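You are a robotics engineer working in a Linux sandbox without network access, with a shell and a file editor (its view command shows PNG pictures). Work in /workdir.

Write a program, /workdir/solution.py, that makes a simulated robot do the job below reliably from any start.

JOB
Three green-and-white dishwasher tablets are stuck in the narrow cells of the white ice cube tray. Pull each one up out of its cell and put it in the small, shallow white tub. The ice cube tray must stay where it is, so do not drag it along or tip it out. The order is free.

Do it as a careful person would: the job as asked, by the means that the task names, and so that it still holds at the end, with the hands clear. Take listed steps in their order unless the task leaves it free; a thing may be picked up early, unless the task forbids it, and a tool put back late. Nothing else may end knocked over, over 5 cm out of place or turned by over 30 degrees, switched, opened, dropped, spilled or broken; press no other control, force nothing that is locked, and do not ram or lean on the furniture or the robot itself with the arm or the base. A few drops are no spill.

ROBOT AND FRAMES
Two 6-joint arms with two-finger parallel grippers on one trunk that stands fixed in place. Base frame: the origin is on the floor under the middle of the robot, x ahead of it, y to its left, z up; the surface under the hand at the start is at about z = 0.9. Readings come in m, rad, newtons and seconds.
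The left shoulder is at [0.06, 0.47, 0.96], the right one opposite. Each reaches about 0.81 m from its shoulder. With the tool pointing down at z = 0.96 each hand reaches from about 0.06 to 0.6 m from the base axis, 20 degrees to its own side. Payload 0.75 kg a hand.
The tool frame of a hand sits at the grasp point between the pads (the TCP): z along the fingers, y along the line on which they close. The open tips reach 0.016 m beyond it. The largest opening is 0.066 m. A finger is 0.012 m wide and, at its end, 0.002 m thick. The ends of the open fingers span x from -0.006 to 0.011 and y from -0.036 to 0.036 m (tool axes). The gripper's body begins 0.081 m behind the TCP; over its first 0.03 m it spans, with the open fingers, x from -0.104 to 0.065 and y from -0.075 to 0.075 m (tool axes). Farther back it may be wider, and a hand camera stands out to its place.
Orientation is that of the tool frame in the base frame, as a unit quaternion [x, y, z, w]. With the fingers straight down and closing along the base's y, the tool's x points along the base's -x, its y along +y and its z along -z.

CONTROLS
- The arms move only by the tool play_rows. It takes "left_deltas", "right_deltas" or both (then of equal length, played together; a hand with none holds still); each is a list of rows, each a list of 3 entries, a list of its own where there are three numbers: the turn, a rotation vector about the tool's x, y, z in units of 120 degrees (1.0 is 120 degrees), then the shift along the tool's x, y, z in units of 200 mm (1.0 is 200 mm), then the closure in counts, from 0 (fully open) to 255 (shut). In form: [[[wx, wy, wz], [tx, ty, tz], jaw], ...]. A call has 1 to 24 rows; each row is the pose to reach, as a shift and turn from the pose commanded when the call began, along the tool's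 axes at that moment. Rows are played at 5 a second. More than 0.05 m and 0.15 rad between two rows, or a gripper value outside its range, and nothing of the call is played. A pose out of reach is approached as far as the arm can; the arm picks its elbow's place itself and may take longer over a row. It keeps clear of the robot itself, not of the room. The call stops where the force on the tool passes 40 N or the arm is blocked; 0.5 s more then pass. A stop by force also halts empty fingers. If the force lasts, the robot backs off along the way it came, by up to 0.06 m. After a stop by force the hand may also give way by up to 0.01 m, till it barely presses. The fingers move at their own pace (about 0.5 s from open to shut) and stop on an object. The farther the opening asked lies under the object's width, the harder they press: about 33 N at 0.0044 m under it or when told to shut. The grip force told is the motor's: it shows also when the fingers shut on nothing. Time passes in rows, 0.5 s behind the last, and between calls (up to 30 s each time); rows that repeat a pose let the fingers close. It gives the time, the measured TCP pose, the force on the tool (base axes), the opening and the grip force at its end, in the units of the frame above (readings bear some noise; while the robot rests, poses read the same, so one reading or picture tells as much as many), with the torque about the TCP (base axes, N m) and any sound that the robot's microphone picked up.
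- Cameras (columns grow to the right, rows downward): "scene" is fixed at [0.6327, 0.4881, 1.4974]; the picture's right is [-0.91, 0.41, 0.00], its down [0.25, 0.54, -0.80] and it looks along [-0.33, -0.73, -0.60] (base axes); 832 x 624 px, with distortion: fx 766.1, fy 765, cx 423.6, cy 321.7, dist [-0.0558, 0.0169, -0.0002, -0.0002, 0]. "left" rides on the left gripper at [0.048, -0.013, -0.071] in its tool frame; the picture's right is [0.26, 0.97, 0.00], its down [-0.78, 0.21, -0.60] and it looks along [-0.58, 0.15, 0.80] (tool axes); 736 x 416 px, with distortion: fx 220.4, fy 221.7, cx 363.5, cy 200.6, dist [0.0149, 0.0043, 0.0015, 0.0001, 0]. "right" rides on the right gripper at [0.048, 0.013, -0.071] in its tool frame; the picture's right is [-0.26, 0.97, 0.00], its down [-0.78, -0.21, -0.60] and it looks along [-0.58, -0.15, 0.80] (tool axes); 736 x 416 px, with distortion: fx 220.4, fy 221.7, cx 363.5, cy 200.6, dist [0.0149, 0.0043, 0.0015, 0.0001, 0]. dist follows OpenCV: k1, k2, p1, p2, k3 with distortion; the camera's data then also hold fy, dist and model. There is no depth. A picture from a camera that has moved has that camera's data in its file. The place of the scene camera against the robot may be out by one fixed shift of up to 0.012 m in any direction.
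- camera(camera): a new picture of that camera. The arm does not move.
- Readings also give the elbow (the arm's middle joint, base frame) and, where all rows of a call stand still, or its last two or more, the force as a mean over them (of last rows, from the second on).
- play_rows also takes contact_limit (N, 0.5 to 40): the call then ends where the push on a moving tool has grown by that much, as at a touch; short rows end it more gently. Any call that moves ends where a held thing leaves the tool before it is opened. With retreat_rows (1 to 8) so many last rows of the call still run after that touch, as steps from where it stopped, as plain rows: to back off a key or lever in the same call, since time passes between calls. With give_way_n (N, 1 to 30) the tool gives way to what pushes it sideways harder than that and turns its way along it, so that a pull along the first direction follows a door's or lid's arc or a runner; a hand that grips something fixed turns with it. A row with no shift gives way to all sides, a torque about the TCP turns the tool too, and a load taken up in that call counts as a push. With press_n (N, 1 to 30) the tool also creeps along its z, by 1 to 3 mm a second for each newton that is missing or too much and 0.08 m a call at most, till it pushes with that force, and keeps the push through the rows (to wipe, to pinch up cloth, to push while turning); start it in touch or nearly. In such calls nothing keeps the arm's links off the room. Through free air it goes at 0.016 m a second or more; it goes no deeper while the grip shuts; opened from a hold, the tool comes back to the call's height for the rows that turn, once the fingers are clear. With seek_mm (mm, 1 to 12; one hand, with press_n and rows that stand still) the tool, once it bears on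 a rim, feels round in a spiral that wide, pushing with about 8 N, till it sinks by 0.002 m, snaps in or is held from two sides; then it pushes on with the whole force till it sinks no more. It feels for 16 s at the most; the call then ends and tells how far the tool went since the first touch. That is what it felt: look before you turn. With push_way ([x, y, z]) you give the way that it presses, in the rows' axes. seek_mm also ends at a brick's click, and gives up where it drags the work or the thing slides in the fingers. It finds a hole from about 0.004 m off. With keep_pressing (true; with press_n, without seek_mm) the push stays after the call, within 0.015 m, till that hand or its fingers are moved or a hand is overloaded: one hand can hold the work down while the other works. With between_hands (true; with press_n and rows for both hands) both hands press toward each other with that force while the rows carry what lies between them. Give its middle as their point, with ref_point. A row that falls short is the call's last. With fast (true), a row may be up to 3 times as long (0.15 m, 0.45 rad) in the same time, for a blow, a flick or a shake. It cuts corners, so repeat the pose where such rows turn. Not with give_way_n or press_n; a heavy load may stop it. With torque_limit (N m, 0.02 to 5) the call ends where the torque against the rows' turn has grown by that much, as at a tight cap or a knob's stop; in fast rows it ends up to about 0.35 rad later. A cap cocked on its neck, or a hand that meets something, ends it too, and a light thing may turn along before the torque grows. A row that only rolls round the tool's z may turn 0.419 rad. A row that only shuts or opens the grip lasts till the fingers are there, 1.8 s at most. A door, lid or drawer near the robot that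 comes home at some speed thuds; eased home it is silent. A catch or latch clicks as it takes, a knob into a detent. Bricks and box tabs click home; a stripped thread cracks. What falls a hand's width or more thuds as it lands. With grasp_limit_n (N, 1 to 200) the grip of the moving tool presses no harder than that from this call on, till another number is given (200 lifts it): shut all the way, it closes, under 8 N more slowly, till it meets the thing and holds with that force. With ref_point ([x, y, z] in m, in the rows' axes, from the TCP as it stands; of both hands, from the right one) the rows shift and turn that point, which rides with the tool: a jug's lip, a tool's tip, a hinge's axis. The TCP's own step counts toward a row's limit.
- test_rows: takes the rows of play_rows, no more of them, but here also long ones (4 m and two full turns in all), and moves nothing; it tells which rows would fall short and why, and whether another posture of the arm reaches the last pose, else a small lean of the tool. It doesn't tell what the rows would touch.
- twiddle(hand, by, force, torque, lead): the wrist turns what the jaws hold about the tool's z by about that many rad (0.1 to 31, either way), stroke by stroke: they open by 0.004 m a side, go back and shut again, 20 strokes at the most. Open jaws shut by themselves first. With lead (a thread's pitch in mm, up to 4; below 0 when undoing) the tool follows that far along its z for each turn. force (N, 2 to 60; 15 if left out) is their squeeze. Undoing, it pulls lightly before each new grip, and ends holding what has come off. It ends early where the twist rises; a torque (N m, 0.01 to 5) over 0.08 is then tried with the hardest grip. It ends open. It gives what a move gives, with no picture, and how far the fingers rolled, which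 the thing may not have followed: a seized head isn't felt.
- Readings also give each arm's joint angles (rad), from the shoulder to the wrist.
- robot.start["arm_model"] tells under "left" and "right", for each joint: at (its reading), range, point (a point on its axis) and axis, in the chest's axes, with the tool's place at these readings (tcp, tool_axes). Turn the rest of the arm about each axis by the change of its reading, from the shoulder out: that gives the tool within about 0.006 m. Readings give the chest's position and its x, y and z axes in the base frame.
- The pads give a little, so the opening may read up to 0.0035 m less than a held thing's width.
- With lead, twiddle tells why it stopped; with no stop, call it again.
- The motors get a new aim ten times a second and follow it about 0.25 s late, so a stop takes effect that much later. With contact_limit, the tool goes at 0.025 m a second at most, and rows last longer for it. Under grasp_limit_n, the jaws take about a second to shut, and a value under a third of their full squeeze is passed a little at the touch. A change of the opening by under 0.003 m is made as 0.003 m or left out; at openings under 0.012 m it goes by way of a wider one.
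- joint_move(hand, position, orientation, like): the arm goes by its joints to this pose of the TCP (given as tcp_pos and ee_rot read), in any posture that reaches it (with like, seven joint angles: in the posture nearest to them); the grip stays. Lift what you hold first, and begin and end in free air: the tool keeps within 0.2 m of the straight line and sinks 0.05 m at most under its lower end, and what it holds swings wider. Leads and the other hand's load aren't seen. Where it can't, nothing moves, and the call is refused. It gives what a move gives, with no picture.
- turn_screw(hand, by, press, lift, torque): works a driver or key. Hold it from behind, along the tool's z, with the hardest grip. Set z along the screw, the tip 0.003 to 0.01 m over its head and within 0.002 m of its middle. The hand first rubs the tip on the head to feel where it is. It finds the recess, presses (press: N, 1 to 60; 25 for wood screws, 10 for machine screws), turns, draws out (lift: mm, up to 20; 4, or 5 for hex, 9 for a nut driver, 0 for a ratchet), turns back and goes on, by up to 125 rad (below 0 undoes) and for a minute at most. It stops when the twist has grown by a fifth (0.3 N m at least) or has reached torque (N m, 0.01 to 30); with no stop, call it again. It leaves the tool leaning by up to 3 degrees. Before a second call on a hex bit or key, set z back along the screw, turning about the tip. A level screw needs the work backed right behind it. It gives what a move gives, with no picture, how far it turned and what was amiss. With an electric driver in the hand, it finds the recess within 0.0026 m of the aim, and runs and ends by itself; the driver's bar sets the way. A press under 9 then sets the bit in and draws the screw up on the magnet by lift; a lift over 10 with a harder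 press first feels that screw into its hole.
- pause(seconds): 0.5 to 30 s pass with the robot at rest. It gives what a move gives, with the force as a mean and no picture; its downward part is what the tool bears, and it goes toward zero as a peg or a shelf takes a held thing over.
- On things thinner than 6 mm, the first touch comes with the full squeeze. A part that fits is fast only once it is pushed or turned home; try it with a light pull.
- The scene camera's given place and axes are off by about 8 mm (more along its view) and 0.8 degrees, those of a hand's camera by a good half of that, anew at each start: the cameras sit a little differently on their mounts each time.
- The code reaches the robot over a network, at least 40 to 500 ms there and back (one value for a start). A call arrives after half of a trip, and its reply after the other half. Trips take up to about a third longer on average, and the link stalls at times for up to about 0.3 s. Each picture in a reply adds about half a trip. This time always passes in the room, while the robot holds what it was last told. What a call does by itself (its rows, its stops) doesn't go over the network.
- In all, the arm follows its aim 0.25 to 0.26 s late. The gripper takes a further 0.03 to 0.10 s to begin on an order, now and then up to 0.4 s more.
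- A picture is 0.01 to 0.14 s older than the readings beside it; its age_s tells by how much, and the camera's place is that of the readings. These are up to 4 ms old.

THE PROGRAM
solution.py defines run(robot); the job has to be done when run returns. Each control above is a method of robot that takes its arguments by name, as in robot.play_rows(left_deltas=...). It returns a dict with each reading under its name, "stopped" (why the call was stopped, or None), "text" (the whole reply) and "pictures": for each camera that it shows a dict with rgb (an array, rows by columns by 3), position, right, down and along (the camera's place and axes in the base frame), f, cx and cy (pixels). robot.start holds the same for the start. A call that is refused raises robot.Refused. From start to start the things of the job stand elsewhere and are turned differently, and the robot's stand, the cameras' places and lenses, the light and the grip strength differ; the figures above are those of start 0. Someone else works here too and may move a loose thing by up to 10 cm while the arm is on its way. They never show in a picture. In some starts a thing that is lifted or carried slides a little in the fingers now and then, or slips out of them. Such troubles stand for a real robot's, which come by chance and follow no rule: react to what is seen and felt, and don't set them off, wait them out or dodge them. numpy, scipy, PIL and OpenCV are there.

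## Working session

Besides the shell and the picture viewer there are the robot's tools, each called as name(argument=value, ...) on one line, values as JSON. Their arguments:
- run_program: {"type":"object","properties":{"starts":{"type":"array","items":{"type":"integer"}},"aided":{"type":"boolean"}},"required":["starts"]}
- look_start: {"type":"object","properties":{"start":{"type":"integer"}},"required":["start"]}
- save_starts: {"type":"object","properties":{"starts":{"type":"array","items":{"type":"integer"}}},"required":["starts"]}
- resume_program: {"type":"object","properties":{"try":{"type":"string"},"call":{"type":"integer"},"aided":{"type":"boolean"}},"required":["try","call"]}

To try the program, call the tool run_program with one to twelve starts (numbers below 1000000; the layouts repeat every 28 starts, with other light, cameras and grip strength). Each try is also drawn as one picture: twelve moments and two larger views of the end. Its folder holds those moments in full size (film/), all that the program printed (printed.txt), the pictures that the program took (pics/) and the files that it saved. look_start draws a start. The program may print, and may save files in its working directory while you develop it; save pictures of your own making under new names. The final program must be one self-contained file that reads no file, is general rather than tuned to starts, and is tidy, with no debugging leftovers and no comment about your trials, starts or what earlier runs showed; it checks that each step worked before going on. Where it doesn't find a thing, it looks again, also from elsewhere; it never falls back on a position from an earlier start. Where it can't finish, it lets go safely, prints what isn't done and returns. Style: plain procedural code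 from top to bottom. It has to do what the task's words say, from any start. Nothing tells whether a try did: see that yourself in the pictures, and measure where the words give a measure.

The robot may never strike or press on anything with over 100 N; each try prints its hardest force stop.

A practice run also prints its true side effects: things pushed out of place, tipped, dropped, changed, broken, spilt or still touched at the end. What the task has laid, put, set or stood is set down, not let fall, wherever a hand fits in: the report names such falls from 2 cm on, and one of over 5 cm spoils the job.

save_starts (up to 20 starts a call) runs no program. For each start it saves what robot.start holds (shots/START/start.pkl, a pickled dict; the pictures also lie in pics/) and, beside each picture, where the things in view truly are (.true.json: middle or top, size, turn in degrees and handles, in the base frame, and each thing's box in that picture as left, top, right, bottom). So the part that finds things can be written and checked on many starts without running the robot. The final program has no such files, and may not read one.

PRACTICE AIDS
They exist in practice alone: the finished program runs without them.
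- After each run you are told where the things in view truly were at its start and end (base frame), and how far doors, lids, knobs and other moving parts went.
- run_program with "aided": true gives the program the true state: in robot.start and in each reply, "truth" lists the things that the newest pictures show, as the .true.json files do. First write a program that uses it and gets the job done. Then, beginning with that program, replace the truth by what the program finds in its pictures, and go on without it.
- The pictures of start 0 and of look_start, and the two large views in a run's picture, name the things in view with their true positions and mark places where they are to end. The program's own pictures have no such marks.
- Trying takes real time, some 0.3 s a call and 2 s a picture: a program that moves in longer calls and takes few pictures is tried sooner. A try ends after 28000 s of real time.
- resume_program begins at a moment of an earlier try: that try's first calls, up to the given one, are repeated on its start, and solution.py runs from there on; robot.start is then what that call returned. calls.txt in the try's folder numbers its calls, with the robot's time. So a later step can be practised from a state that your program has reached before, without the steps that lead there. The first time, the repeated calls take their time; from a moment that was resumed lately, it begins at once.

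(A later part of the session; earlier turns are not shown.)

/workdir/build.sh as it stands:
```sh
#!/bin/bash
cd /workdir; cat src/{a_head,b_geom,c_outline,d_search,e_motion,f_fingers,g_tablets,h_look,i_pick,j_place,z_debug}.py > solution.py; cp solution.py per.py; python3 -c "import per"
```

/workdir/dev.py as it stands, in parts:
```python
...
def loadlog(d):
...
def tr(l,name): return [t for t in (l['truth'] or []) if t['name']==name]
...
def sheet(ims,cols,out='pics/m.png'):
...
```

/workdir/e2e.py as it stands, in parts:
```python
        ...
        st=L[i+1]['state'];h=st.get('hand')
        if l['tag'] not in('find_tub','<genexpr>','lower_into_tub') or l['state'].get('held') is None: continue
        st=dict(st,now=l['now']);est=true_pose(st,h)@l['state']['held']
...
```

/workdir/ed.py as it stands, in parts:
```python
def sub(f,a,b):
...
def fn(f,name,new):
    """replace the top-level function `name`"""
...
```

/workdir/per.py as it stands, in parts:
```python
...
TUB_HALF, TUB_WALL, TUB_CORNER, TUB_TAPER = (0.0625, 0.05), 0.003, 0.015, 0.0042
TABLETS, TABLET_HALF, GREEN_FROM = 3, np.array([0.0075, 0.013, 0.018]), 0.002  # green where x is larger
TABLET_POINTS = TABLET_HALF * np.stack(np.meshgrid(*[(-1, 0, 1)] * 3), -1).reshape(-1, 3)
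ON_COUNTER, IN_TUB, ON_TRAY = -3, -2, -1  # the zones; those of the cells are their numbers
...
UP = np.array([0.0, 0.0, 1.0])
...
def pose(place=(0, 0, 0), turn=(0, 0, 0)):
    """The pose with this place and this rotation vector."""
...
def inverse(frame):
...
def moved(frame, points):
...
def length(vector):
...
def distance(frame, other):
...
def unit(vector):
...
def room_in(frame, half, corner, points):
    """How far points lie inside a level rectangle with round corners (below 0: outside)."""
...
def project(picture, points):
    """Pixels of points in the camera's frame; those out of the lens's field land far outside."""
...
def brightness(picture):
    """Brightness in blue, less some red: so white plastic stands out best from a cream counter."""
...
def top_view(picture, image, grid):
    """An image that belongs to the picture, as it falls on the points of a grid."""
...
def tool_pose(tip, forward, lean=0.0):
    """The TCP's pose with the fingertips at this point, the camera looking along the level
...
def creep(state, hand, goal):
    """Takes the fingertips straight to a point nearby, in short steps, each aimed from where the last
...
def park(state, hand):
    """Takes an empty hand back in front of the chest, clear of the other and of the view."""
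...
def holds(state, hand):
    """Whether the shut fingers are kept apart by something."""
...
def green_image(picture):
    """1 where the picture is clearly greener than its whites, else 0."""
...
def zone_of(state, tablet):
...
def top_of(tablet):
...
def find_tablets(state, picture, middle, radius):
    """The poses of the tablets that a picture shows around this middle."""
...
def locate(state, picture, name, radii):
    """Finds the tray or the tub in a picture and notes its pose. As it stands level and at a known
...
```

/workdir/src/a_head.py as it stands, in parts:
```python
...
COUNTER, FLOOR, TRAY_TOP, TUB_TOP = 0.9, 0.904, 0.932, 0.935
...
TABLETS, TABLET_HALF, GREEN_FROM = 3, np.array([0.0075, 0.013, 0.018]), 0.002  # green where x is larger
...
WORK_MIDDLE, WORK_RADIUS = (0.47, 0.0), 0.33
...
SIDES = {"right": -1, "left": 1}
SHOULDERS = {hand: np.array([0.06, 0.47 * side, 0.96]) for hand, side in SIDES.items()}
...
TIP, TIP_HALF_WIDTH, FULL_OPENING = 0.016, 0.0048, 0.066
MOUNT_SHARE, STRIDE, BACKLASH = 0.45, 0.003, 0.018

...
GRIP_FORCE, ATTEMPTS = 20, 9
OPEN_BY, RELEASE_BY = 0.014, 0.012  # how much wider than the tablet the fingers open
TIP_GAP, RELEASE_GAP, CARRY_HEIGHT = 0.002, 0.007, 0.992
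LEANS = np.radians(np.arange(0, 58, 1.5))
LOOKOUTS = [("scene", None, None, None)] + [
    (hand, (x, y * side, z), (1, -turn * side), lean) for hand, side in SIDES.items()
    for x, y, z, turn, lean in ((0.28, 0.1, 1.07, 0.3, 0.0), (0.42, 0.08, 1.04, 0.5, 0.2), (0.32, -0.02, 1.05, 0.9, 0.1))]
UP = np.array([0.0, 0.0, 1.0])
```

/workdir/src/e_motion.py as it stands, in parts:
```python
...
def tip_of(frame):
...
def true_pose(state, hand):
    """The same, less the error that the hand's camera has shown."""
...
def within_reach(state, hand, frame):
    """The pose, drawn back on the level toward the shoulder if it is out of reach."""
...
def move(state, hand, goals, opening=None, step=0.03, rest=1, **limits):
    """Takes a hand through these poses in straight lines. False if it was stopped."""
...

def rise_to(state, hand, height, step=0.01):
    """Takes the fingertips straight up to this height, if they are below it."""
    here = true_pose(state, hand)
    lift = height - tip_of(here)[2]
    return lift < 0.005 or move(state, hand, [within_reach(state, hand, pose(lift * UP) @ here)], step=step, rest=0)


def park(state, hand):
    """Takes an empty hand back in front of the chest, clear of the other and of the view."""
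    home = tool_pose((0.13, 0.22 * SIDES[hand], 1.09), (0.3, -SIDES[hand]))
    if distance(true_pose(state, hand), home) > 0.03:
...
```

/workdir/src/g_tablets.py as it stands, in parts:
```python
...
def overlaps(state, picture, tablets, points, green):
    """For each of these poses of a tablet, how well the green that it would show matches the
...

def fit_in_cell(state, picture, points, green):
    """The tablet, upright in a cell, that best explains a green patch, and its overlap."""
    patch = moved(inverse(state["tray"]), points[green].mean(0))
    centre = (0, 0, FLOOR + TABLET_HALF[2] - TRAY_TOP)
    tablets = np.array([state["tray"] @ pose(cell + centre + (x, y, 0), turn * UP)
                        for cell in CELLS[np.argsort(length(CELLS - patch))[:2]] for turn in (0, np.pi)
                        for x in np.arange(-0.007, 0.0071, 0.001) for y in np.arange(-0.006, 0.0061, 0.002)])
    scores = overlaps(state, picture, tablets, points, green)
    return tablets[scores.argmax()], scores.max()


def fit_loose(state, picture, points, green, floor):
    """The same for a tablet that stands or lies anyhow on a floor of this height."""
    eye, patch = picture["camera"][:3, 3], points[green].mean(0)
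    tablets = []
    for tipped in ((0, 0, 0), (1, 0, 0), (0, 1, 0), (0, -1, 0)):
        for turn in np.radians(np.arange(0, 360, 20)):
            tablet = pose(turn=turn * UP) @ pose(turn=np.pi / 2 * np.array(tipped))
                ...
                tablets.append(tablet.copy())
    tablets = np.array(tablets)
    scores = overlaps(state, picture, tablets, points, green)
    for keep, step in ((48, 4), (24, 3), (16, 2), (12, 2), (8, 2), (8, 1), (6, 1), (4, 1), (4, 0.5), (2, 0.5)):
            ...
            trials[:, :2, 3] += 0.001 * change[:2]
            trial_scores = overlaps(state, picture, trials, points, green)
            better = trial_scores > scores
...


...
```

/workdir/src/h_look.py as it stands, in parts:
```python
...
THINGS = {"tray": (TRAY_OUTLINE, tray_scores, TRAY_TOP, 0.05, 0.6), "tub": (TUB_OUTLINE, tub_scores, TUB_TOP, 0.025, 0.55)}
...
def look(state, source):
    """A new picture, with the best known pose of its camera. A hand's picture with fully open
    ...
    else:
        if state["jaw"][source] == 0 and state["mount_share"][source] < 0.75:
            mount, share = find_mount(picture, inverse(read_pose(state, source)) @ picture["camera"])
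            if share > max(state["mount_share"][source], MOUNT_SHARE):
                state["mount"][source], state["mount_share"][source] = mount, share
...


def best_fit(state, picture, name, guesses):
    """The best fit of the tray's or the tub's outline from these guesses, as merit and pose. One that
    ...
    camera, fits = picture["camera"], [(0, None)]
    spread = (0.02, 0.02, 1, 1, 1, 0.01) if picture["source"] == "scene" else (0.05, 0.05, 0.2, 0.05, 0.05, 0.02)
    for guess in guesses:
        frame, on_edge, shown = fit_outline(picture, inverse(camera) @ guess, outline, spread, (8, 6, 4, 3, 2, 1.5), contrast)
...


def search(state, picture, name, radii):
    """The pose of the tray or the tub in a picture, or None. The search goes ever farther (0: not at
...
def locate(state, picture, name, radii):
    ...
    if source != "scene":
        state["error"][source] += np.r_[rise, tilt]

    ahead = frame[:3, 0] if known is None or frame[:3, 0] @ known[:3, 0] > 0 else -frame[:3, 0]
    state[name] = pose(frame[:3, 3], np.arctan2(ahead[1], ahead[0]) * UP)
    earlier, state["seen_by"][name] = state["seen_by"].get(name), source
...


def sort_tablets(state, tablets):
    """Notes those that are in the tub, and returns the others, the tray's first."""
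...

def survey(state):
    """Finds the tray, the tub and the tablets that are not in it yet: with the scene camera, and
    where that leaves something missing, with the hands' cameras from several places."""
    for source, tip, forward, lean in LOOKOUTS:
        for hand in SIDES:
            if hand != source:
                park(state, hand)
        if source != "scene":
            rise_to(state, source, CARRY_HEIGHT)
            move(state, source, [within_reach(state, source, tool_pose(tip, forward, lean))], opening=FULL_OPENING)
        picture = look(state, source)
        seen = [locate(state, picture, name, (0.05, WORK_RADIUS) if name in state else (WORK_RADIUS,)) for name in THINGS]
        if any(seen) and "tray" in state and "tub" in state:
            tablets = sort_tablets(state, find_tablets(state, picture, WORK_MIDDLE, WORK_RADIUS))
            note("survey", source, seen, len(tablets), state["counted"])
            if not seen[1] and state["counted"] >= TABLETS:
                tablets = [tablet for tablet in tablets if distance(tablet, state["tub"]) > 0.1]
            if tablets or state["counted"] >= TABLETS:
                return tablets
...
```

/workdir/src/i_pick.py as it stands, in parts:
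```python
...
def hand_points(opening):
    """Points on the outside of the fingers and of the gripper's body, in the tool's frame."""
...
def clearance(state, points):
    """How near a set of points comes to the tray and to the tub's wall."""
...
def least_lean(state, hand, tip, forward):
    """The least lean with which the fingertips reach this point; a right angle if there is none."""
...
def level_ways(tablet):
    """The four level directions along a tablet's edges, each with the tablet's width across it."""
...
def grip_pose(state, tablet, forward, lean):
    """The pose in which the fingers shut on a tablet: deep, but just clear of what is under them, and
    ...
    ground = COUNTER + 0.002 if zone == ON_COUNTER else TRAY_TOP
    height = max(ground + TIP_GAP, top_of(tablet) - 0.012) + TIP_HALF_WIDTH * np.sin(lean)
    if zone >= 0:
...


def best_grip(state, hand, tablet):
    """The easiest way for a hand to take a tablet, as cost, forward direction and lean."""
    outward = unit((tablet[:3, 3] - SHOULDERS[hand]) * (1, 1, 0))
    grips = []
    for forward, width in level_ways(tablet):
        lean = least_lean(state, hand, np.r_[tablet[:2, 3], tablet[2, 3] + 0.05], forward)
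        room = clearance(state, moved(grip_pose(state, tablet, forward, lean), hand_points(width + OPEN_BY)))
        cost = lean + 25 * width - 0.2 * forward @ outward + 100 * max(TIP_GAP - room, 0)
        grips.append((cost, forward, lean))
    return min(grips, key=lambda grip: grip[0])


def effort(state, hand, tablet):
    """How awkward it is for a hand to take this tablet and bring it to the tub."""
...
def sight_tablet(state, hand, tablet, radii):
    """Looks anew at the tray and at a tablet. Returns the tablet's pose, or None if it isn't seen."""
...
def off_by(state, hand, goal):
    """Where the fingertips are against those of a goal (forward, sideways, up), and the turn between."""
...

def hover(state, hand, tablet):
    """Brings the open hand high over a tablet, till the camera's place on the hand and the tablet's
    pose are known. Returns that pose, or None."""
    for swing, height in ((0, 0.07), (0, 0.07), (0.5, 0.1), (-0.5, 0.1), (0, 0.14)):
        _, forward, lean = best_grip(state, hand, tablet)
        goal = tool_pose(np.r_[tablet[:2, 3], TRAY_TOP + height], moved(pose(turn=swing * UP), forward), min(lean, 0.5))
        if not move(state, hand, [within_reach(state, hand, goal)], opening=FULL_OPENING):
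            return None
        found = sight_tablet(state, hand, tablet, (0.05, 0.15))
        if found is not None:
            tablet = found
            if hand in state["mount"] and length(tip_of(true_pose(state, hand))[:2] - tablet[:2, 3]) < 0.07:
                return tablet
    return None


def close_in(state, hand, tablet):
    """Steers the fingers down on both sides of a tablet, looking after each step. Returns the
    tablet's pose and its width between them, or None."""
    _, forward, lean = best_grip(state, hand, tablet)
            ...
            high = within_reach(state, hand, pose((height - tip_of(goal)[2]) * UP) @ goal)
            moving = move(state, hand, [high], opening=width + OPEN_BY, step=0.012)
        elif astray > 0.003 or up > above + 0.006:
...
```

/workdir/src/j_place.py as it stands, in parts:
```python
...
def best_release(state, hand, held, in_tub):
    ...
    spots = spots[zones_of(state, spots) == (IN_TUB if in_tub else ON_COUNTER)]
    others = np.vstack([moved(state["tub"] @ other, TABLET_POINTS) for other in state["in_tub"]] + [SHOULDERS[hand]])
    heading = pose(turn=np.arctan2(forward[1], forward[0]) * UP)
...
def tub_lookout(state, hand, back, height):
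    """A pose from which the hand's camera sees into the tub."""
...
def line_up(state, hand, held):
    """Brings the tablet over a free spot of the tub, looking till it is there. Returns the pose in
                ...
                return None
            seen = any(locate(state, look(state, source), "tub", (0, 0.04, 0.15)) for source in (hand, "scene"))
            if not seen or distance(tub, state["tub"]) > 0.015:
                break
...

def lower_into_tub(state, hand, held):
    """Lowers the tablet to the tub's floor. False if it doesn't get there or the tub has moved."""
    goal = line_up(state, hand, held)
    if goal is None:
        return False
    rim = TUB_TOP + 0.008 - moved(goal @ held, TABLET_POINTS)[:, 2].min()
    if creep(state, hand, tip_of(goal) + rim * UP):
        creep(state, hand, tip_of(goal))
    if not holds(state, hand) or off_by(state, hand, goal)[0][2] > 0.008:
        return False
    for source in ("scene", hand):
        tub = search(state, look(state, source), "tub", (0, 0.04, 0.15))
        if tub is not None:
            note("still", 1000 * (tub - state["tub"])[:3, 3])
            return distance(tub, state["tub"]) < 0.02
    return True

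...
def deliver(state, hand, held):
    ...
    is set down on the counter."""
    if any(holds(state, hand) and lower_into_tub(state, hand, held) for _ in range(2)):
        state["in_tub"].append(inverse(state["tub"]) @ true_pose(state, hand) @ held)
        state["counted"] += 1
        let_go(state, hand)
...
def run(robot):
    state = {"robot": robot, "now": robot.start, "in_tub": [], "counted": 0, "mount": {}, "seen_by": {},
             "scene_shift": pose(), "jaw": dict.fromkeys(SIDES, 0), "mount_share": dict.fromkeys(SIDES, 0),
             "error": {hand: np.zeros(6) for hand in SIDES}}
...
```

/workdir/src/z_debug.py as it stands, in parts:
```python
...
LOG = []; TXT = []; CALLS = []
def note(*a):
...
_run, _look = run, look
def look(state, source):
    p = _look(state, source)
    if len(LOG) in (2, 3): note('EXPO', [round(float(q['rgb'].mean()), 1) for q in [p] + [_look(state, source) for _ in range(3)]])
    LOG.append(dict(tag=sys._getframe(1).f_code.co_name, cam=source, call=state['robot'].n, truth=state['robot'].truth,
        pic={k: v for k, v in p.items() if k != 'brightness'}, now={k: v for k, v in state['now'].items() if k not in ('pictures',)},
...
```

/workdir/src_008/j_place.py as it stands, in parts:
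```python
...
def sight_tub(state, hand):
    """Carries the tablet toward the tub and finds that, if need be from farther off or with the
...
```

View /workdir/pics/m.png

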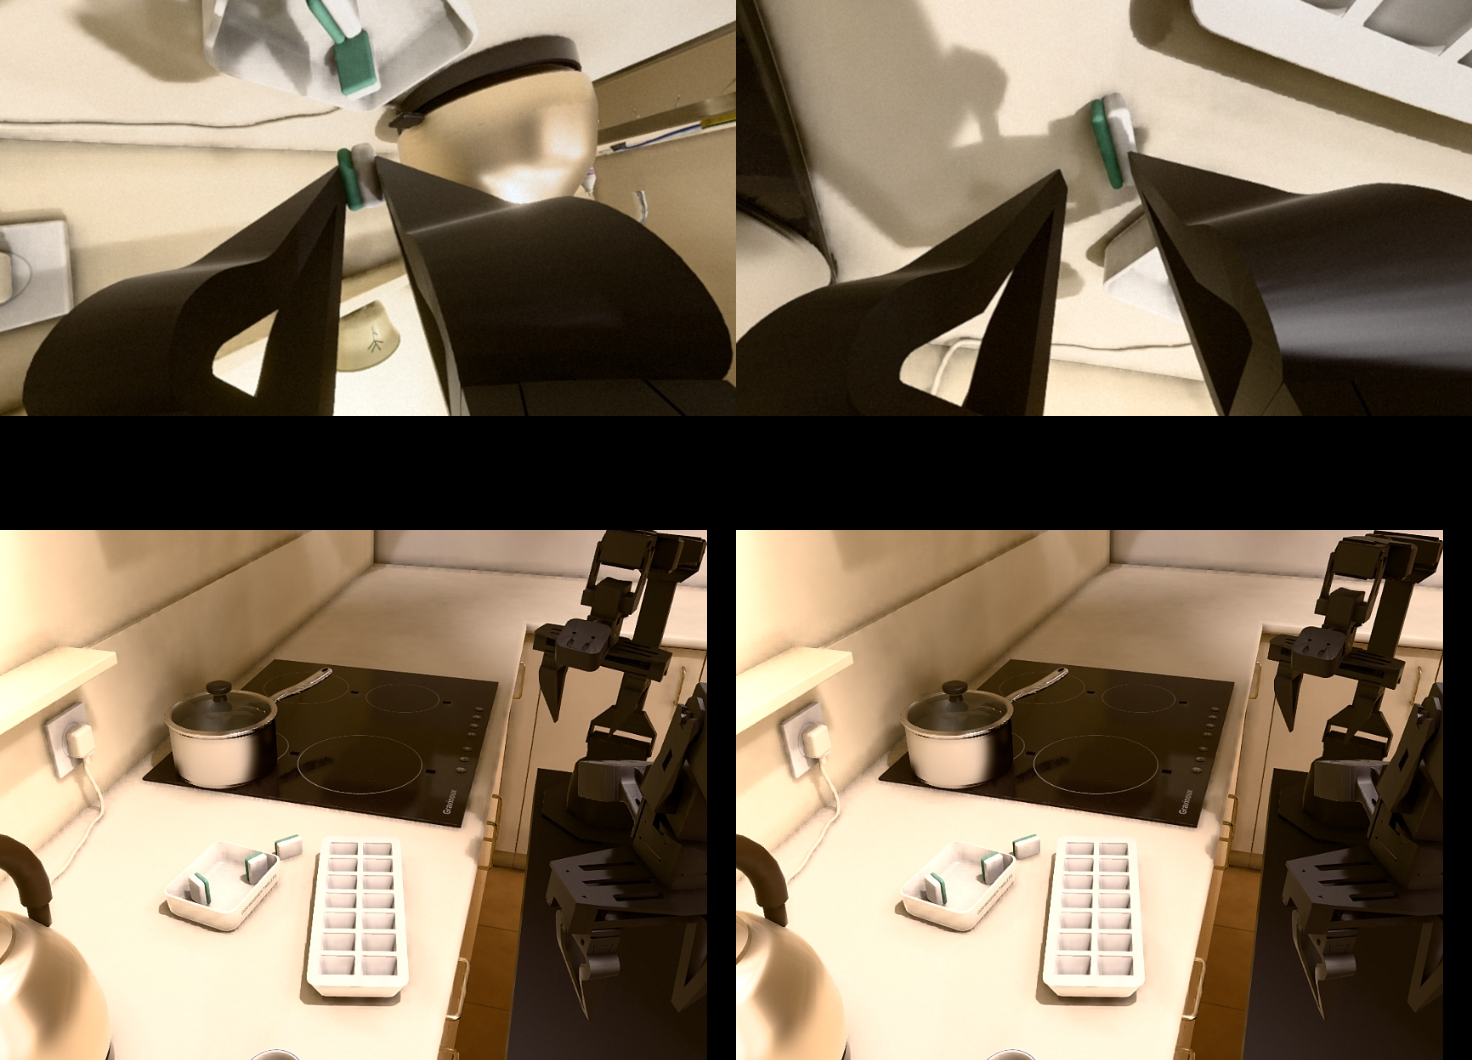

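```bash
cd /workdir && python3 intub.py 011_start{3,4,10,12,13,14,15,16}; python3 notes.py 011_start10 32 34 -v; cat > loose.py <<'E'
"""re-run find_tablets on logged pictures that show tablets in the tub, with the true tub pose"""
from dev import *
import sys
def tp(t): return pose(t['centre'],np.radians(t['yaw'])*UP)
for d in sys.argv[1:]:
    L=loadlog('runs/'+d);o=d+':'
    for i,l in enumerate(L[:-1]):
        if l['tag'] not in('deliver','survey'): continue
        st=dict(l['state']); pic=dict(l['pic'])
        if 'tub' not in st or not locate(st,pic,'tub',(0,0.04)): continue
        tub=tr(l,'tablet tub');tabs=tr(l,'dishwasher tablet')
        if not tub: continue
        c=np.array(tub[0]['centre']);rel=[np.array(t['centre'])-c for t in tabs]
        st['dbg']=[]
        F=find_tablets(st,pic,st['tub'][:3,3],0.085)
        e=[]
        for f,(z,s) in zip(F,st['dbg']):
            r=f[:3,3]-st['tub'][:3,3]
            k=int(np.argmin([length((r-q)[:2]) for q in rel]))
            e.append('%.0f[z%.0f/%.0f s%.2f]'%(1000*length((r-rel[k])[:2]),1000*f[2,3]-900,1000*tabs[k]['centre'][2]-900,s))
        if e:o+='\n  %d%s '%(i,l['cam'][0])+' '.join(e)
    print(o)
E
python3 loose.py 011_start{3,10,12}
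```

```text
011_start3: 9r(1):0 10s(1):56 20s(1):57 28r(1):14,57 29s(1):56,9 38r(1):1,13,45
011_start4: 8r(3):9 9s(0):1 18r(3):1,9 19s(0):1,1 28r(3):4,9,1
011_start10: 12l(-7):3 13s(-0):1 25l(-8):47,3 26s(-1):56,1 35s(-1):0,2 39s(-1):0,2 43s(-1):1,2 47s(-1):0,2 53s(-1):1,2 57s(-1):17,2
011_start12: 11r(-1):7 12s(1):4 21r(-2):14,17 22s(1):3,1 32r(-1):3,10,10
011_start13: 36r(-1):6 37s(-1):1 46r(-1):6,9 47s(-1):1,1 55l(1):10,1,13
011_start14: 9r(-0):2 10s(-0):1 19r(-0):3,10 20s(0):1,1 29r(-0):7,3,11
011_start15: 9r(2):2 10s(-0):6 19l(2):16,2 20s(-0):7,1 32r(2):2,1,0
011_start16: 10r(-1):4 11s(-1):0 21r(-1):7,2 22s(-1):1,1 31l(2):1,1,1

[32] tub:r:0.55 tub:r:0.74 tub:r:0.74 | line [-2.6 5.7 38.8] 1.02 ~ -6/2/7 -3/2/6 -1/2/5 -0/1/-1 -0/1/31 0/1/28 2/1/26 2/0/25 1/-1/24 0/-0/22 0/0/20 0/0/19 -1/0/14 -1/1/13 -1/1/13 -0/1/13 -0/0/12 -0/1/12 
[33] tub:r:0.71 tub:r:0.71 | release 48 [7. 14.9 19.2 8.4] 
[34] tub:r:0.85 | line [-2.5 7.2 65.3] 2.83 ~ -7/3/33 -5/3/33 -4/4/29 -4/3/24 -4/2/23 -4/2/20 -4/2/18 -4/2/13 -3/1/14 -2/1/11 -1/1/10 -1/0/4 -0/0/-2 -0/0/30 0/0/30 0/-0/24 0/-0/22 0/-0/19 0/0/15 0/0/12 1/0/11 1/1/11 1/0/11 1/-0/11 1/-0/10 1/-0/10 1/-1/10 | release 9 [7. 12.9 122.5 26.7] ~ -2/5/39 -1/4/35 -1/3/35 -0/4/32 -0/3/32 -0/3/28 -1/2/24 -1/2/20 -1/3/17 -1/3/16 -1/2/14 -1/1/9 -0/1/7 -0/0/4 0/0/2 0/0/-1 -0/-0/-12 -1/-1/-12 -1/-0/-8 0/-0/-3 0/-0/-2 0/0/-1
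011_start3:
  9r 0[z22/22 s0.83]
  10s 56[z12/22 s0.68]
  28r 14[z22/22 s0.59] 7[z22/22 s0.90]
  29s 10[z17/22 s0.58] 10[z17/22 s0.58] 11[z22/22 s0.69]
  38r 1[z22/22 s0.94] 13[z22/22 s0.61]
011_start10:
  12l 3[z22/22 s0.89]
  13s 7[z17/22 s0.76]
  25l 47[z12/22 s0.57] 3[z22/22 s0.91]
  26s 16[z17/22 s0.51] 7[z17/22 s0.77]
  39s 0[z22/22 s0.73] 2[z22/22 s0.75]
  43s 0[z22/22 s0.73] 2[z22/22 s0.76]
  47s 0[z22/22 s0.74] 2[z22/22 s0.76]
  53s 1[z22/22 s0.73] 2[z22/22 s0.75]
  57s 0[z22/22 s0.75] 2[z22/22 s0.77]
011_start12:
  11r 7[z22/17 s0.71]
  12s 7[z22/17 s0.70]
  21r 14[z22/17 s0.71] 17[z22/17 s0.82]
  22s 4[z17/17 s0.70] 0[z17/17 s0.90]
  32r 3[z17/17 s0.73] 10[z17/17 s0.79] 10[z17/17 s0.85]
```

```bash
cd /workdir && cp -r src src_011 && cat ed.py && python3 - <<'E'
from ed import *
sub('src/z_debug.py',"""    if len(LOG) in (2, 3): note('EXPO', [round(float(q['rgb'].mean()), 1) for q in [p] + [_look(state, source) for _ in range(3)]])
""","")
fn('src/e_motion.py','rise_to','''def rise_to(state, hand, height, step=0.01):
    """Takes the fingertips straight up to this height, if they are below it. False if they stay below."""
    for _ in range(4):
        here = true_pose(state, hand)
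        lift = height - tip_of(here)[2]
        if lift < 0.006:
            return True
        move(state, hand, [within_reach(state, hand, pose(lift * UP) @ here)], step=step, rest=0)
    return False
''')
E
grep -n "def sub" -A12 ed.py | head -5
```

```text
def sub(f,a,b):
    s=open('src/'+f).read(); assert s.count(a)==1,(f,a,s.count(a)); open('src/'+f,'w').write(s.replace(a,b))
def fn(f,name,new):
    """replace the top-level function `name`"""
    import re
    s=open('src/'+f).read(); a=s.index('def %s('%name)
    m=re.search(r'\n\n\n(?=\S)',s[a:]); b=a+m.start()+1 if m else len(s)
    open('src/'+f,'w').write(s[:a]+new.strip('\n')+'\n'+s[b:])
1:def sub(f,a,b):
2-    s=open('src/'+f).read(); assert s.count(a)==1,(f,a,s.count(a)); open('src/'+f,'w').write(s.replace(a,b))
3-def fn(f,name,new):
4-    """replace the top-level function `name`"""
5-    import reTraceback (most recent call last):
  File "<stdin>", line 2, in <module>
  File "/workdir/ed.py", line 2, in sub
    s=open('src/'+f).read(); assert s.count(a)==1,(f,a,s.count(a)); open('src/'+f,'w').write(s.replace(a,b))
      ~~~~^^^^^^^^^^
FileNotFoundError: [Errno 2] No such file or directory: 'src/src/z_debug.py'
```

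```bash
cd /workdir && python3 - <<'E'
from ed import *
sub('z_debug.py',"""    if len(LOG) in (2, 3): note('EXPO', [round(float(q['rgb'].mean()), 1) for q in [p] + [_look(state, source) for _ in range(3)]])
""","")
fn('e_motion.py','rise_to','''def rise_to(state, hand, height, step=0.01):
    """Takes the fingertips straight up to this height, if they are below it. False if they stay below."""
    for _ in range(4):
        here = true_pose(state, hand)
        lift = height - tip_of(here)[2]
        if lift < 0.006:
            return True
        move(state, hand, [within_reach(state, hand, pose(lift * UP) @ here)], step=step, rest=0)
    return False
''')
sub('g_tablets.py','''def fit_in_cell(''','''def likelihoods(state, picture, tablets, points, green):
    """The overlaps, less where a tablet would stick in the tub's wall and more where one has been put."""
    corners = tablets[:, None, :3, 3] + TABLET_POINTS @ tablets[:, :3, :3].transpose(0, 2, 1)
    room = room_in(state["tub"], TUB_HALF, TUB_CORNER, corners)
    in_wall = np.maximum(np.minimum(TUB_WALL - room.min(1), room.max(1)), 0)
    near = [np.exp(-(length((tablets - state["tub"] @ put)[:, :2, 3]) / 0.018) ** 2) for put in state["in_tub"]]
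    return overlaps(state, picture, tablets, points, green) * (1 - 30 * in_wall + 0.3 * np.max(near + [0 * in_wall], 0))


def fit_in_cell(''')
sub('g_tablets.py','''    tablets = np.array(tablets)
    scores = overlaps(''','''    tablets = np.array(tablets)
    scores = likelihoods(''')
sub('g_tablets.py','trial_scores = overlaps(','trial_scores = likelihoods(')
E
./build.sh; time python3 loose.py 011_start{3,10,12,14,15}
```

```text
011_start3:
  9r 0[z22/22 s1.01]
  10s 13[z17/22 s0.66]
  28r 14[z22/22 s0.69] 7[z22/22 s0.90]
  29s 10[z17/22 s0.64] 51[z12/22 s0.68] 11[z22/22 s0.69]
  38r 1[z22/22 s1.23] 10[z22/22 s0.69]
011_start10:
  12l 3[z22/22 s1.03]
  13s 7[z17/22 s0.96]
  25l 7[z17/22 s0.73] 3[z22/22 s1.19]
  26s 1[z22/22 s0.64] 7[z17/22 s0.96]
  39s 0[z22/22 s0.95] 3[z22/22 s0.98]
  43s 0[z22/22 s0.95] 2[z22/22 s1.01]
  47s 0[z22/22 s0.97] 2[z22/22 s1.01]
  53s 1[z22/22 s0.95] 3[z22/22 s0.97]
  57s 0[z22/22 s0.98] 2[z22/22 s0.99]
011_start12:
  11r 4[z17/17 s0.84]
  12s 7[z22/17 s0.88]
  21r 5[z17/17 s0.84] 12[z17/17 s1.06]
  22s 7[z22/17 s0.87] 0[z17/17 s1.00]
  32r 3[z17/17 s0.95] 10[z17/17 s0.95] 10[z17/17 s1.06]
011_start14:
  9r 1[z22/22 s1.09]
  10s 1[z22/22 s1.22]
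  19r 1[z22/22 s1.17] 9[z17/17 s0.90]
  20s 1[z22/22 s1.21] 1[z17/17 s1.12]
  29r 9[z17/22 s1.05] 1[z22/22 s1.07] 9[z17/17 s1.06]
011_start15:
  9r 0[z22/22 s0.97]
  10s 2[z22/22 s0.87]
  19l 2[z22/22 s0.83] 2[z17/17 s0.95]
  20s 2[z22/22 s0.74] 1[z17/17 s0.93]
  32r 1[z22/22 s0.95] 1[z22/22 s1.24] 0[z17/17 s1.24]
real	0m27.973s
user	0m28.063s
sys	0m0.112s
```

```bash
cd /workdir && cat > vloose.py <<'E'
from dev import *
import sys
ims=[]
def box(im,pic,t,col,sc,off):
    C=TABLET_HALF*np.array([(a,b,c) for a in(-1,1) for b in(-1,1) for c in(-1,1)])
    P=(project(pic,moved(inverse(pic['camera'])@t,C))-off+.5)*sc
    for i in range(8):
        for j in range(i):
            if bin(i^j).count('1')==1: cv2.line(im,tuple(np.int32(P[i])),tuple(np.int32(P[j])),(255,0,255) if (i&4 and j&4) else col,1,cv2.LINE_AA)
for a in sys.argv[1:]:
    d,i=a.split(':');L=loadlog('runs/'+d);l=L[int(i)]
    st=dict(l['state']); pic=dict(l['pic'])
    locate(st,pic,'tub',(0,0.04))
    F=find_tablets(st,pic,st['tub'][:3,3],0.2)
    F=[f for f in F if zone_of(st,f)<0]
    c=np.mean([project(pic,moved(inverse(pic['camera']),f[:3,3])) for f in F],0)
    off=np.int32(np.maximum(c-60,0));sc=4
    im=pic['rgb'][...,::-1].copy();g=green_image(pic)
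    cr=lambda x:cv2.resize(x[off[1]:off[1]+120,off[0]:off[0]+120],None,fx=sc,fy=sc,interpolation=cv2.INTER_NEAREST)
    im=cr(im);g=cr(np.uint8(g))
    cs,_=cv2.findContours(g,cv2.RETR_LIST,cv2.CHAIN_APPROX_NONE);cv2.drawContours(im,cs,-1,(0,255,255),1)
    for f in F: box(im,pic,f,(0,0,255),sc,off)
    cv2.putText(im,a,(5,20),0,.6,(255,0,0),2);ims.append(im)
sheet(ims,3)
E
python3 vloose.py 011_start3:28 011_start3:10 011_start12:21 011_start12:32 011_start14:29 011_start10:37
```

```text
(no output)
```

View /workdir/pics/m.png

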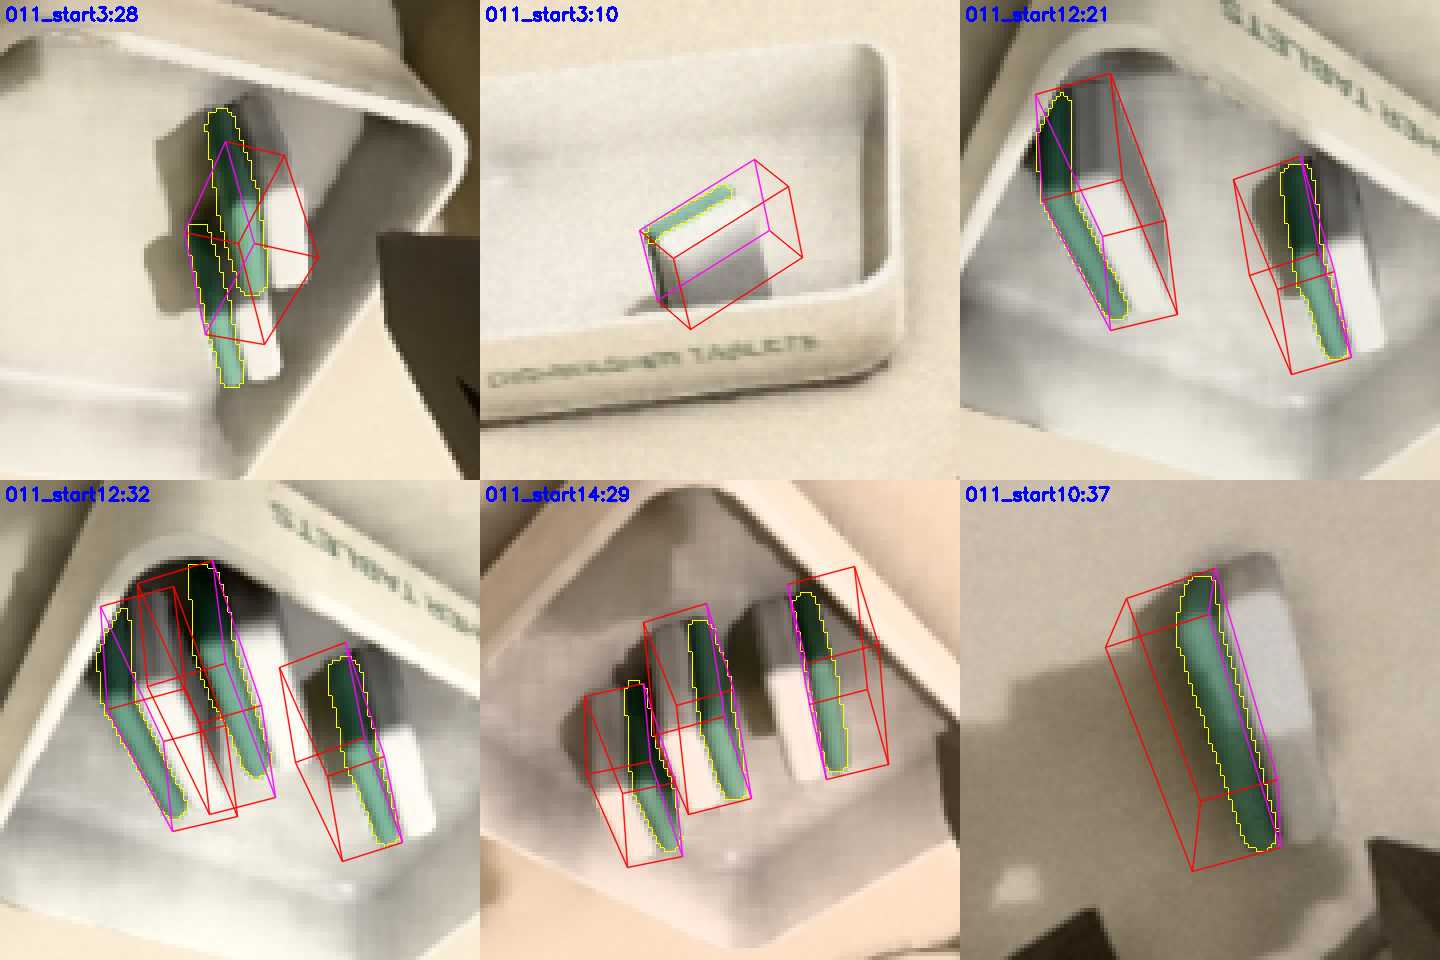

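```bash
cd /workdir && python3 - <<'E'
from ed import *
fn('g_tablets.py','likelihoods','''def likelihoods(state, picture, tablets, points, green):
    """The overlaps, weighed: a tablet's white top is bright, it doesn't stick in the tub's wall, and
    it is likely to be about where one has been put."""
    corners = tablets[:, None, :3, 3] + TABLET_POINTS @ tablets[:, :3, :3].transpose(0, 2, 1)
    tops = tablets[:, :3, 3] - 0.003 * tablets[:, :3, 0]
    tops[:, 2] = corners[..., 2].max(1)
    white = top_view(picture, brightness(picture), tops) / (top_view(picture, brightness(picture), points[::7]).max() + 1)
    white = np.where(tablets[:, 2, 0] > 0.5, 0.8, np.minimum(white, 1))
    room = room_in(state["tub"], TUB_HALF, TUB_CORNER, corners)
    in_wall = np.maximum(np.minimum(TUB_WALL - room.min(1), room.max(1)), 0)
    near = [np.exp(-(length((tablets - state["tub"] @ put)[:, :2, 3]) / 0.018) ** 2) for put in state["put"]]
    weights = 0.4 + 0.6 * white - 30 * in_wall + 0.2 * np.max(near + [0 * white], 0)
    return weights * overlaps(state, picture, tablets, points, green)
''')
fn('h_look.py','sort_tablets','''def sort_tablets(state, tablets):
    """Notes those that are in the tub, and returns the others, the tray's first."""
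    zones = [zone_of(state, tablet) for tablet in tablets]
    state["in_tub"] = [inverse(state["tub"]) @ tablet for tablet, zone in zip(tablets, zones) if zone == IN_TUB]
    state["counted"] = max(state["counted"], len(state["in_tub"]))
    return [tablets[k] for k in np.argsort(zones)[::-1] if zones[k] != IN_TUB]
''')
E
sed -i "s/st=dict(l\['state'\]); pic=dict(l\['pic'\])/st=dict(l['state']); pic=dict(l['pic']); st.setdefault('put',st['in_tub'] if l['tag']=='deliver' else [])/" vloose.py loose.py
./build.sh;python3 vloose.py 011_start3:28 011_start3:10 011_start12:21 011_start12:32 011_start14:29 011_start10:37;  python3 loose.py 011_start{3,10,12,14,15}
```

```text
011_start3:
  9r 0[z22/22 s0.94]
  10s 13[z17/22 s0.56]
  28r 11[z22/22 s0.58] 7[z22/22 s0.90]
  29s 10[z17/22 s0.58] 10[z17/22 s0.58] 11[z22/22 s0.69]
  38r 1[z22/22 s1.12] 9[z22/22 s0.63]
011_start10:
  12l 3[z22/22 s0.97]
  13s 8[z17/22 s0.77]
  25l 8[z17/22 s0.67] 4[z22/22 s1.08]
  26s 1[z22/22 s0.64] 7[z17/22 s0.76]
  39s 0[z22/22 s0.73] 2[z22/22 s0.76]
  43s 0[z22/22 s0.73] 2[z22/22 s0.76]
  47s 1[z22/22 s0.74] 2[z22/22 s0.76]
  53s 1[z22/22 s0.73] 2[z22/22 s0.76]
  57s 0[z22/22 s0.75] 3[z22/22 s0.75]
011_start12:
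  11r 4[z17/17 s0.78]
  12s 7[z22/17 s0.69]
  21r 5[z17/17 s0.78] 12[z17/17 s0.92]
  22s 7[z22/17 s0.69] 0[z17/17 s0.89]
  32r 3[z17/17 s0.86] 10[z17/17 s0.82] 10[z17/17 s0.90]
011_start14:
  9r 1[z22/22 s1.02]
  10s 1[z22/22 s0.93]
  19r 3[z22/22 s1.05] 0[z17/17 s0.88]
  20s 1[z22/22 s0.92] 1[z17/17 s0.91]
  29r 9[z17/22 s0.95] 3[z22/22 s0.94] 2[z17/17 s0.94]
011_start15:
  9r 0[z22/22 s0.88]
  10s 2[z22/22 s0.66]
  19l 2[z22/22 s0.76] 2[z17/17 s0.90]
  20s 2[z22/22 s0.66] 1[z17/17 s0.71]
  32r 1[z22/22 s0.87] 1[z22/22 s1.14] 0[z17/17 s1.14]
```

View /workdir/pics/m.png

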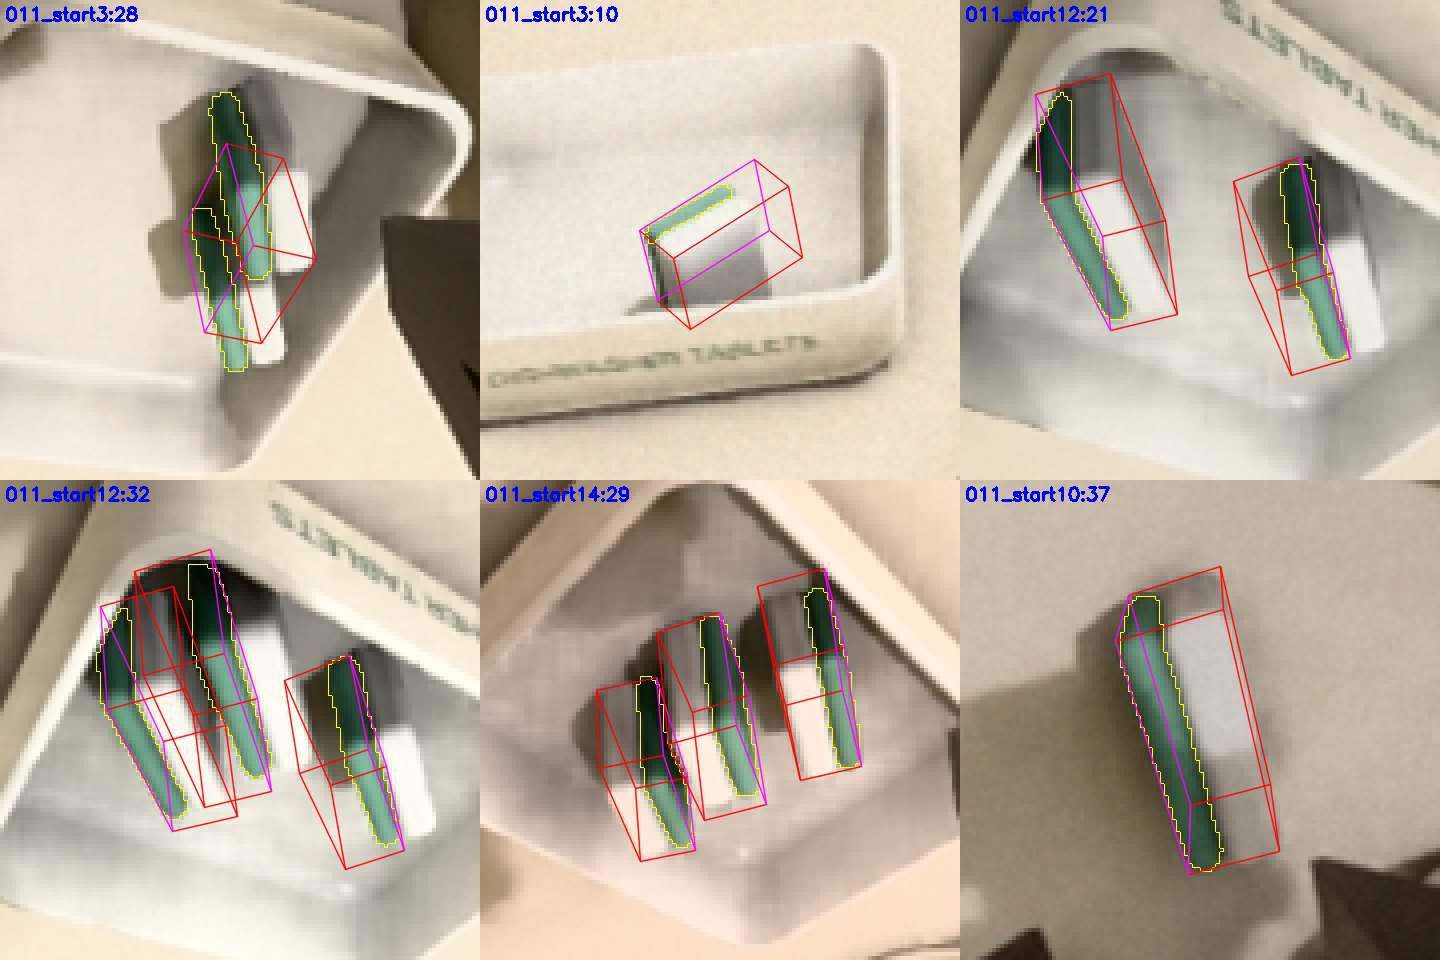

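```bash
cd /workdir && python3 - <<'E'
from ed import *
sub('a_head.py','''LOOKOUTS = [("scene", None, None, None)] + [
    (hand, (x, y * side, z), (1, -turn * side), lean) for hand, side in SIDES.items()
    for x, y, z, turn, lean in ((0.28, 0.1, 1.07, 0.3, 0.0), (0.42, 0.08, 1.04, 0.5, 0.2), (0.32, -0.02, 1.05, 0.9, 0.1))]
''','''LOOKOUTS = {hand: [((x, y * side, z), (1, -turn * side), lean) for x, y, z, turn, lean in
                   ((0.3, 0.08, 1.06, 0.3, 0.0), (0.42, 0.08, 1.04, 0.5, 0.2), (0.32, -0.02, 1.05, 0.9, 0.1))]
            for hand, side in SIDES.items()}  # fingertips, forward direction, lean
''')
sub('a_head.py','MOUNT_SHARE, STRIDE, BACKLASH = 0.45, 0.003, 0.018','FAIR_MOUNT, GOOD_MOUNT = 0.45, 0.7  # how much of each finger\'s outline a picture must show\nSTRIDE, BACKLASH = 0.003, 0.018')
sub('a_head.py','''OPEN_BY, RELEASE_BY = 0.014, 0.012  # how much wider than the tablet the fingers open''','''OPEN_BY, LOOSE_OPEN_BY, RELEASE_BY = 0.014, 0.03, 0.012  # how much wider than the tablet the fingers open''')
sub('h_look.py','state["mount_share"][source] < 0.75','state["mount_share"][source] < GOOD_MOUNT')
sub('h_look.py','MOUNT_SHARE):','FAIR_MOUNT):')
sub('h_look.py','''def best_fit(''','''def look_from(state, hand, lookout):
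    """A picture from an empty hand, taken from one of its lookouts."""
    rise_to(state, hand, CARRY_HEIGHT)
    move(state, hand, [within_reach(state, hand, tool_pose(*lookout))], opening=FULL_OPENING)
    return look(state, hand)


def best_fit(''')
sub('h_look.py','''    spread = (0.02, 0.02, 1, 1, 1, 0.01) if picture["source"] == "scene" else (0.05, 0.05, 0.2, 0.05, 0.05, 0.02)
''','''    spread = (0.05, 0.05, 0.2, 0.05, 0.05, 0.02)
    if picture["source"] == "scene":  # once the tray has shown this camera's height and tilt, they are trusted
        spread = (0.002, 0.002, 1, 1, 1, 0.0004) if name == "tub" and "tray" in state else (0.02, 0.02, 1, 1, 1, 0.01)
''')
sub('h_look.py','''        state["error"][source] += np.r_[rise, tilt]
''','''        state["error"][source] += np.r_[rise, tilt]
    elif name == "tray":
        state["scene_shift"] = change @ state["scene_shift"]
''')
fn('h_look.py','survey','''def survey(state):
    """Finds the tray, the tub and the tablets that are not in it yet: with the scene camera, and
    where that leaves something missing, with the hands' cameras from several places."""
    for source, lookout in [("scene", None)] + [(hand, lookout) for hand in SIDES for lookout in LOOKOUTS[hand]]:
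        for hand in SIDES:
            if hand != source:
                park(state, hand)
        picture = look(state, source) if lookout is None else look_from(state, source, lookout)
        seen = [locate(state, picture, name, (0.05, WORK_RADIUS) if name in state else (WORK_RADIUS,)) for name in THINGS]
        if any(seen) and "tray" in state and "tub" in state:
            tablets = sort_tablets(state, find_tablets(state, picture, WORK_MIDDLE, WORK_RADIUS))
            note("survey", source, seen, len(tablets), state["counted"])
            if not seen[1] and state["counted"] >= TABLETS:
                tablets = [tablet for tablet in tablets if distance(tablet, state["tub"]) > 0.1]
            if tablets or state["counted"] >= TABLETS:
                return tablets
    return []
''')
sub('i_pick.py','top_of(tablet) - 0.012)','top_of(tablet) - 0.016)')
fn('i_pick.py','best_grip','''def best_grip(state, hand, tablet):
    """The easiest way for a hand to take a tablet, as cost, forward direction, lean and how much wider
    than the tablet the fingers open. The pose of a loose tablet is less sure, so wide is better there."""
    outward = unit((tablet[:3, 3] - SHOULDERS[hand]) * (1, 1, 0))
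    grips = []
    for forward, width in level_ways(tablet):
        lean = least_lean(state, hand, np.r_[tablet[:2, 3], tablet[2, 3] + 0.05], forward)
        for spare in [OPEN_BY] if zone_of(state, tablet) >= 0 else [OPEN_BY, LOOSE_OPEN_BY]:
            room = clearance(state, moved(grip_pose(state, tablet, forward, lean), hand_points(width + spare)))
            cost = lean + 25 * width - 0.2 * forward @ outward + 100 * max(TIP_GAP - room, 0) - 10 * (spare - OPEN_BY)
            grips.append((cost, forward, lean, spare))
    return min(grips, key=lambda grip: grip[0])
''')
fn('i_pick.py','hover','''def hover(state, hand, tablet):
    """Brings the open hand high over a tablet, first by way of its lookouts till the camera's place on
    the hand is known. Returns the tablet's pose as seen from there, or None."""
    for lookout in LOOKOUTS[hand]:
        if state["mount_share"][hand] < GOOD_MOUNT and lookout not in state["visited"]:
            state["visited"].append(lookout)
            look_from(state, hand, lookout)
    for swing, height in ((0, 0.07), (0, 0.07), (0.5, 0.1), (-0.5, 0.1), (0, 0.14)):
        _, forward, lean, _ = best_grip(state, hand, tablet)
        goal = tool_pose(np.r_[tablet[:2, 3], TRAY_TOP + height], moved(pose(turn=swing * UP), forward), min(lean, 0.5))
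        if not move(state, hand, [within_reach(state, hand, goal)], opening=FULL_OPENING):
            return None
        found = sight_tablet(state, hand, tablet, (0.05, 0.15))
        if found is not None:
            tablet = found
            if hand in state["mount"] and length(tip_of(true_pose(state, hand))[:2] - tablet[:2, 3]) < 0.07:
                return tablet
    return None
''')
sub('i_pick.py','''    _, forward, lean = best_grip(state, hand, tablet)
    if lean > LEANS''','''    _, forward, lean, spare = best_grip(state, hand, tablet)
    if lean > LEANS''')
sub('i_pick.py','opening=width + OPEN_BY, step=0.012','opening=width + spare, step=0.012')
sub('j_place.py','''for other in state["in_tub"]] + [SHOULDERS[hand]])''','''for other in state["put"] + state["in_tub"]]
                       + [SHOULDERS[hand]])''')
fn('j_place.py','find_tub','''def sight_tub(state, hand, radii):
    """Looks for the tub with the scene camera and then with the hand's. Tells which of them saw it."""
    return [source for source in ("scene", hand) if locate(state, look(state, source), "tub", radii)]


def find_tub(state, hand):
    """Carries the tablet toward the tub and looks for that from several places. If it is washed out in
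    the hand's pictures, the scene camera's sight of it has to do."""
    seen = []
    for back, height in ((0.06, CARRY_HEIGHT + 0.005), (0.04, 1.02), (0.12, 1.04), (0.02, CARRY_HEIGHT + 0.005)):
        move(state, hand, [tub_lookout(state, hand, back, height)], step=0.02)
        if not holds(state, hand):
            return False
        seen += sight_tub(state, hand, (0, 0.04, 0.15))
        if hand in seen:
            break
    return bool(seen)
''')
sub('j_place.py','''            seen = any(locate(state, look(state, source), "tub", (0, 0.04, 0.15)) for source in (hand, "scene"))
            if not seen or distance''','''            if not sight_tub(state, hand, (0, 0.04, 0.15)) or distance''')
fn('j_place.py','lower_into_tub','''def lower_into_tub(state, hand, held):
    """Lowers the tablet to the tub's floor, and notes that spot as taken, be it by something that is
    in the way. False if the tablet doesn't get there or the tub has moved."""
    goal = line_up(state, hand, held)
    if goal is None:
        return False
    rim = TUB_TOP + 0.008 - moved(goal @ held, TABLET_POINTS)[:, 2].min()
    if creep(state, hand, tip_of(goal) + rim * UP):
        creep(state, hand, tip_of(goal))
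    state["put"].append(inverse(state["tub"]) @ true_pose(state, hand) @ held)
    if not holds(state, hand) or off_by(state, hand, goal)[0][2] > 0.008:
        return False
    tub = search(state, look(state, "scene"), "tub", (0, 0.04, 0.15))
    note("still", None if tub is None else 1000 * (tub - state["tub"])[:3, 3])
    return tub is None or distance(tub, state["tub"]) < 0.02
''')
sub('j_place.py','''for _ in range(2)):
        state["in_tub"].append(inverse(state["tub"]) @ true_pose(state, hand) @ held)
''','''for _ in range(3)):
''')
sub('j_place.py','''"in_tub": [], "counted": 0, "mount": {}, "seen_by": {},
             "scene_shift"''','''"put": [], "in_tub": [], "counted": 0, "mount": {}, "seen_by": {},
             "visited": [], "scene_shift"''')
E
./build.sh; sed -i "s/'find_tub','<genexpr>','lower_into_tub'/'find_tub','sight_tub','<listcomp>','<genexpr>','lower_into_tub'/" e2e.py; python3 --version; cat tl.py
```

```text
Python 3.13.15
from dev import *
import sys
for d in sys.argv[1:]:
    L=loadlog('runs/'+d);last={}
    print('==',d)
    for i,l in enumerate(L):
        for n in('tablet tub','ice cube tray'):
            for t in tr(l,n):
                v=np.r_[np.array(t['centre'])*1000,t['yaw']]
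                if n in last and np.abs((v-last[n]+180)%360-180).max()>1.5: print(i,l['tag'],n,(v-last[n]).round())
                if n not in last or np.abs((v-last[n]+180)%360-180).max()>1.5: last[n]=v
```

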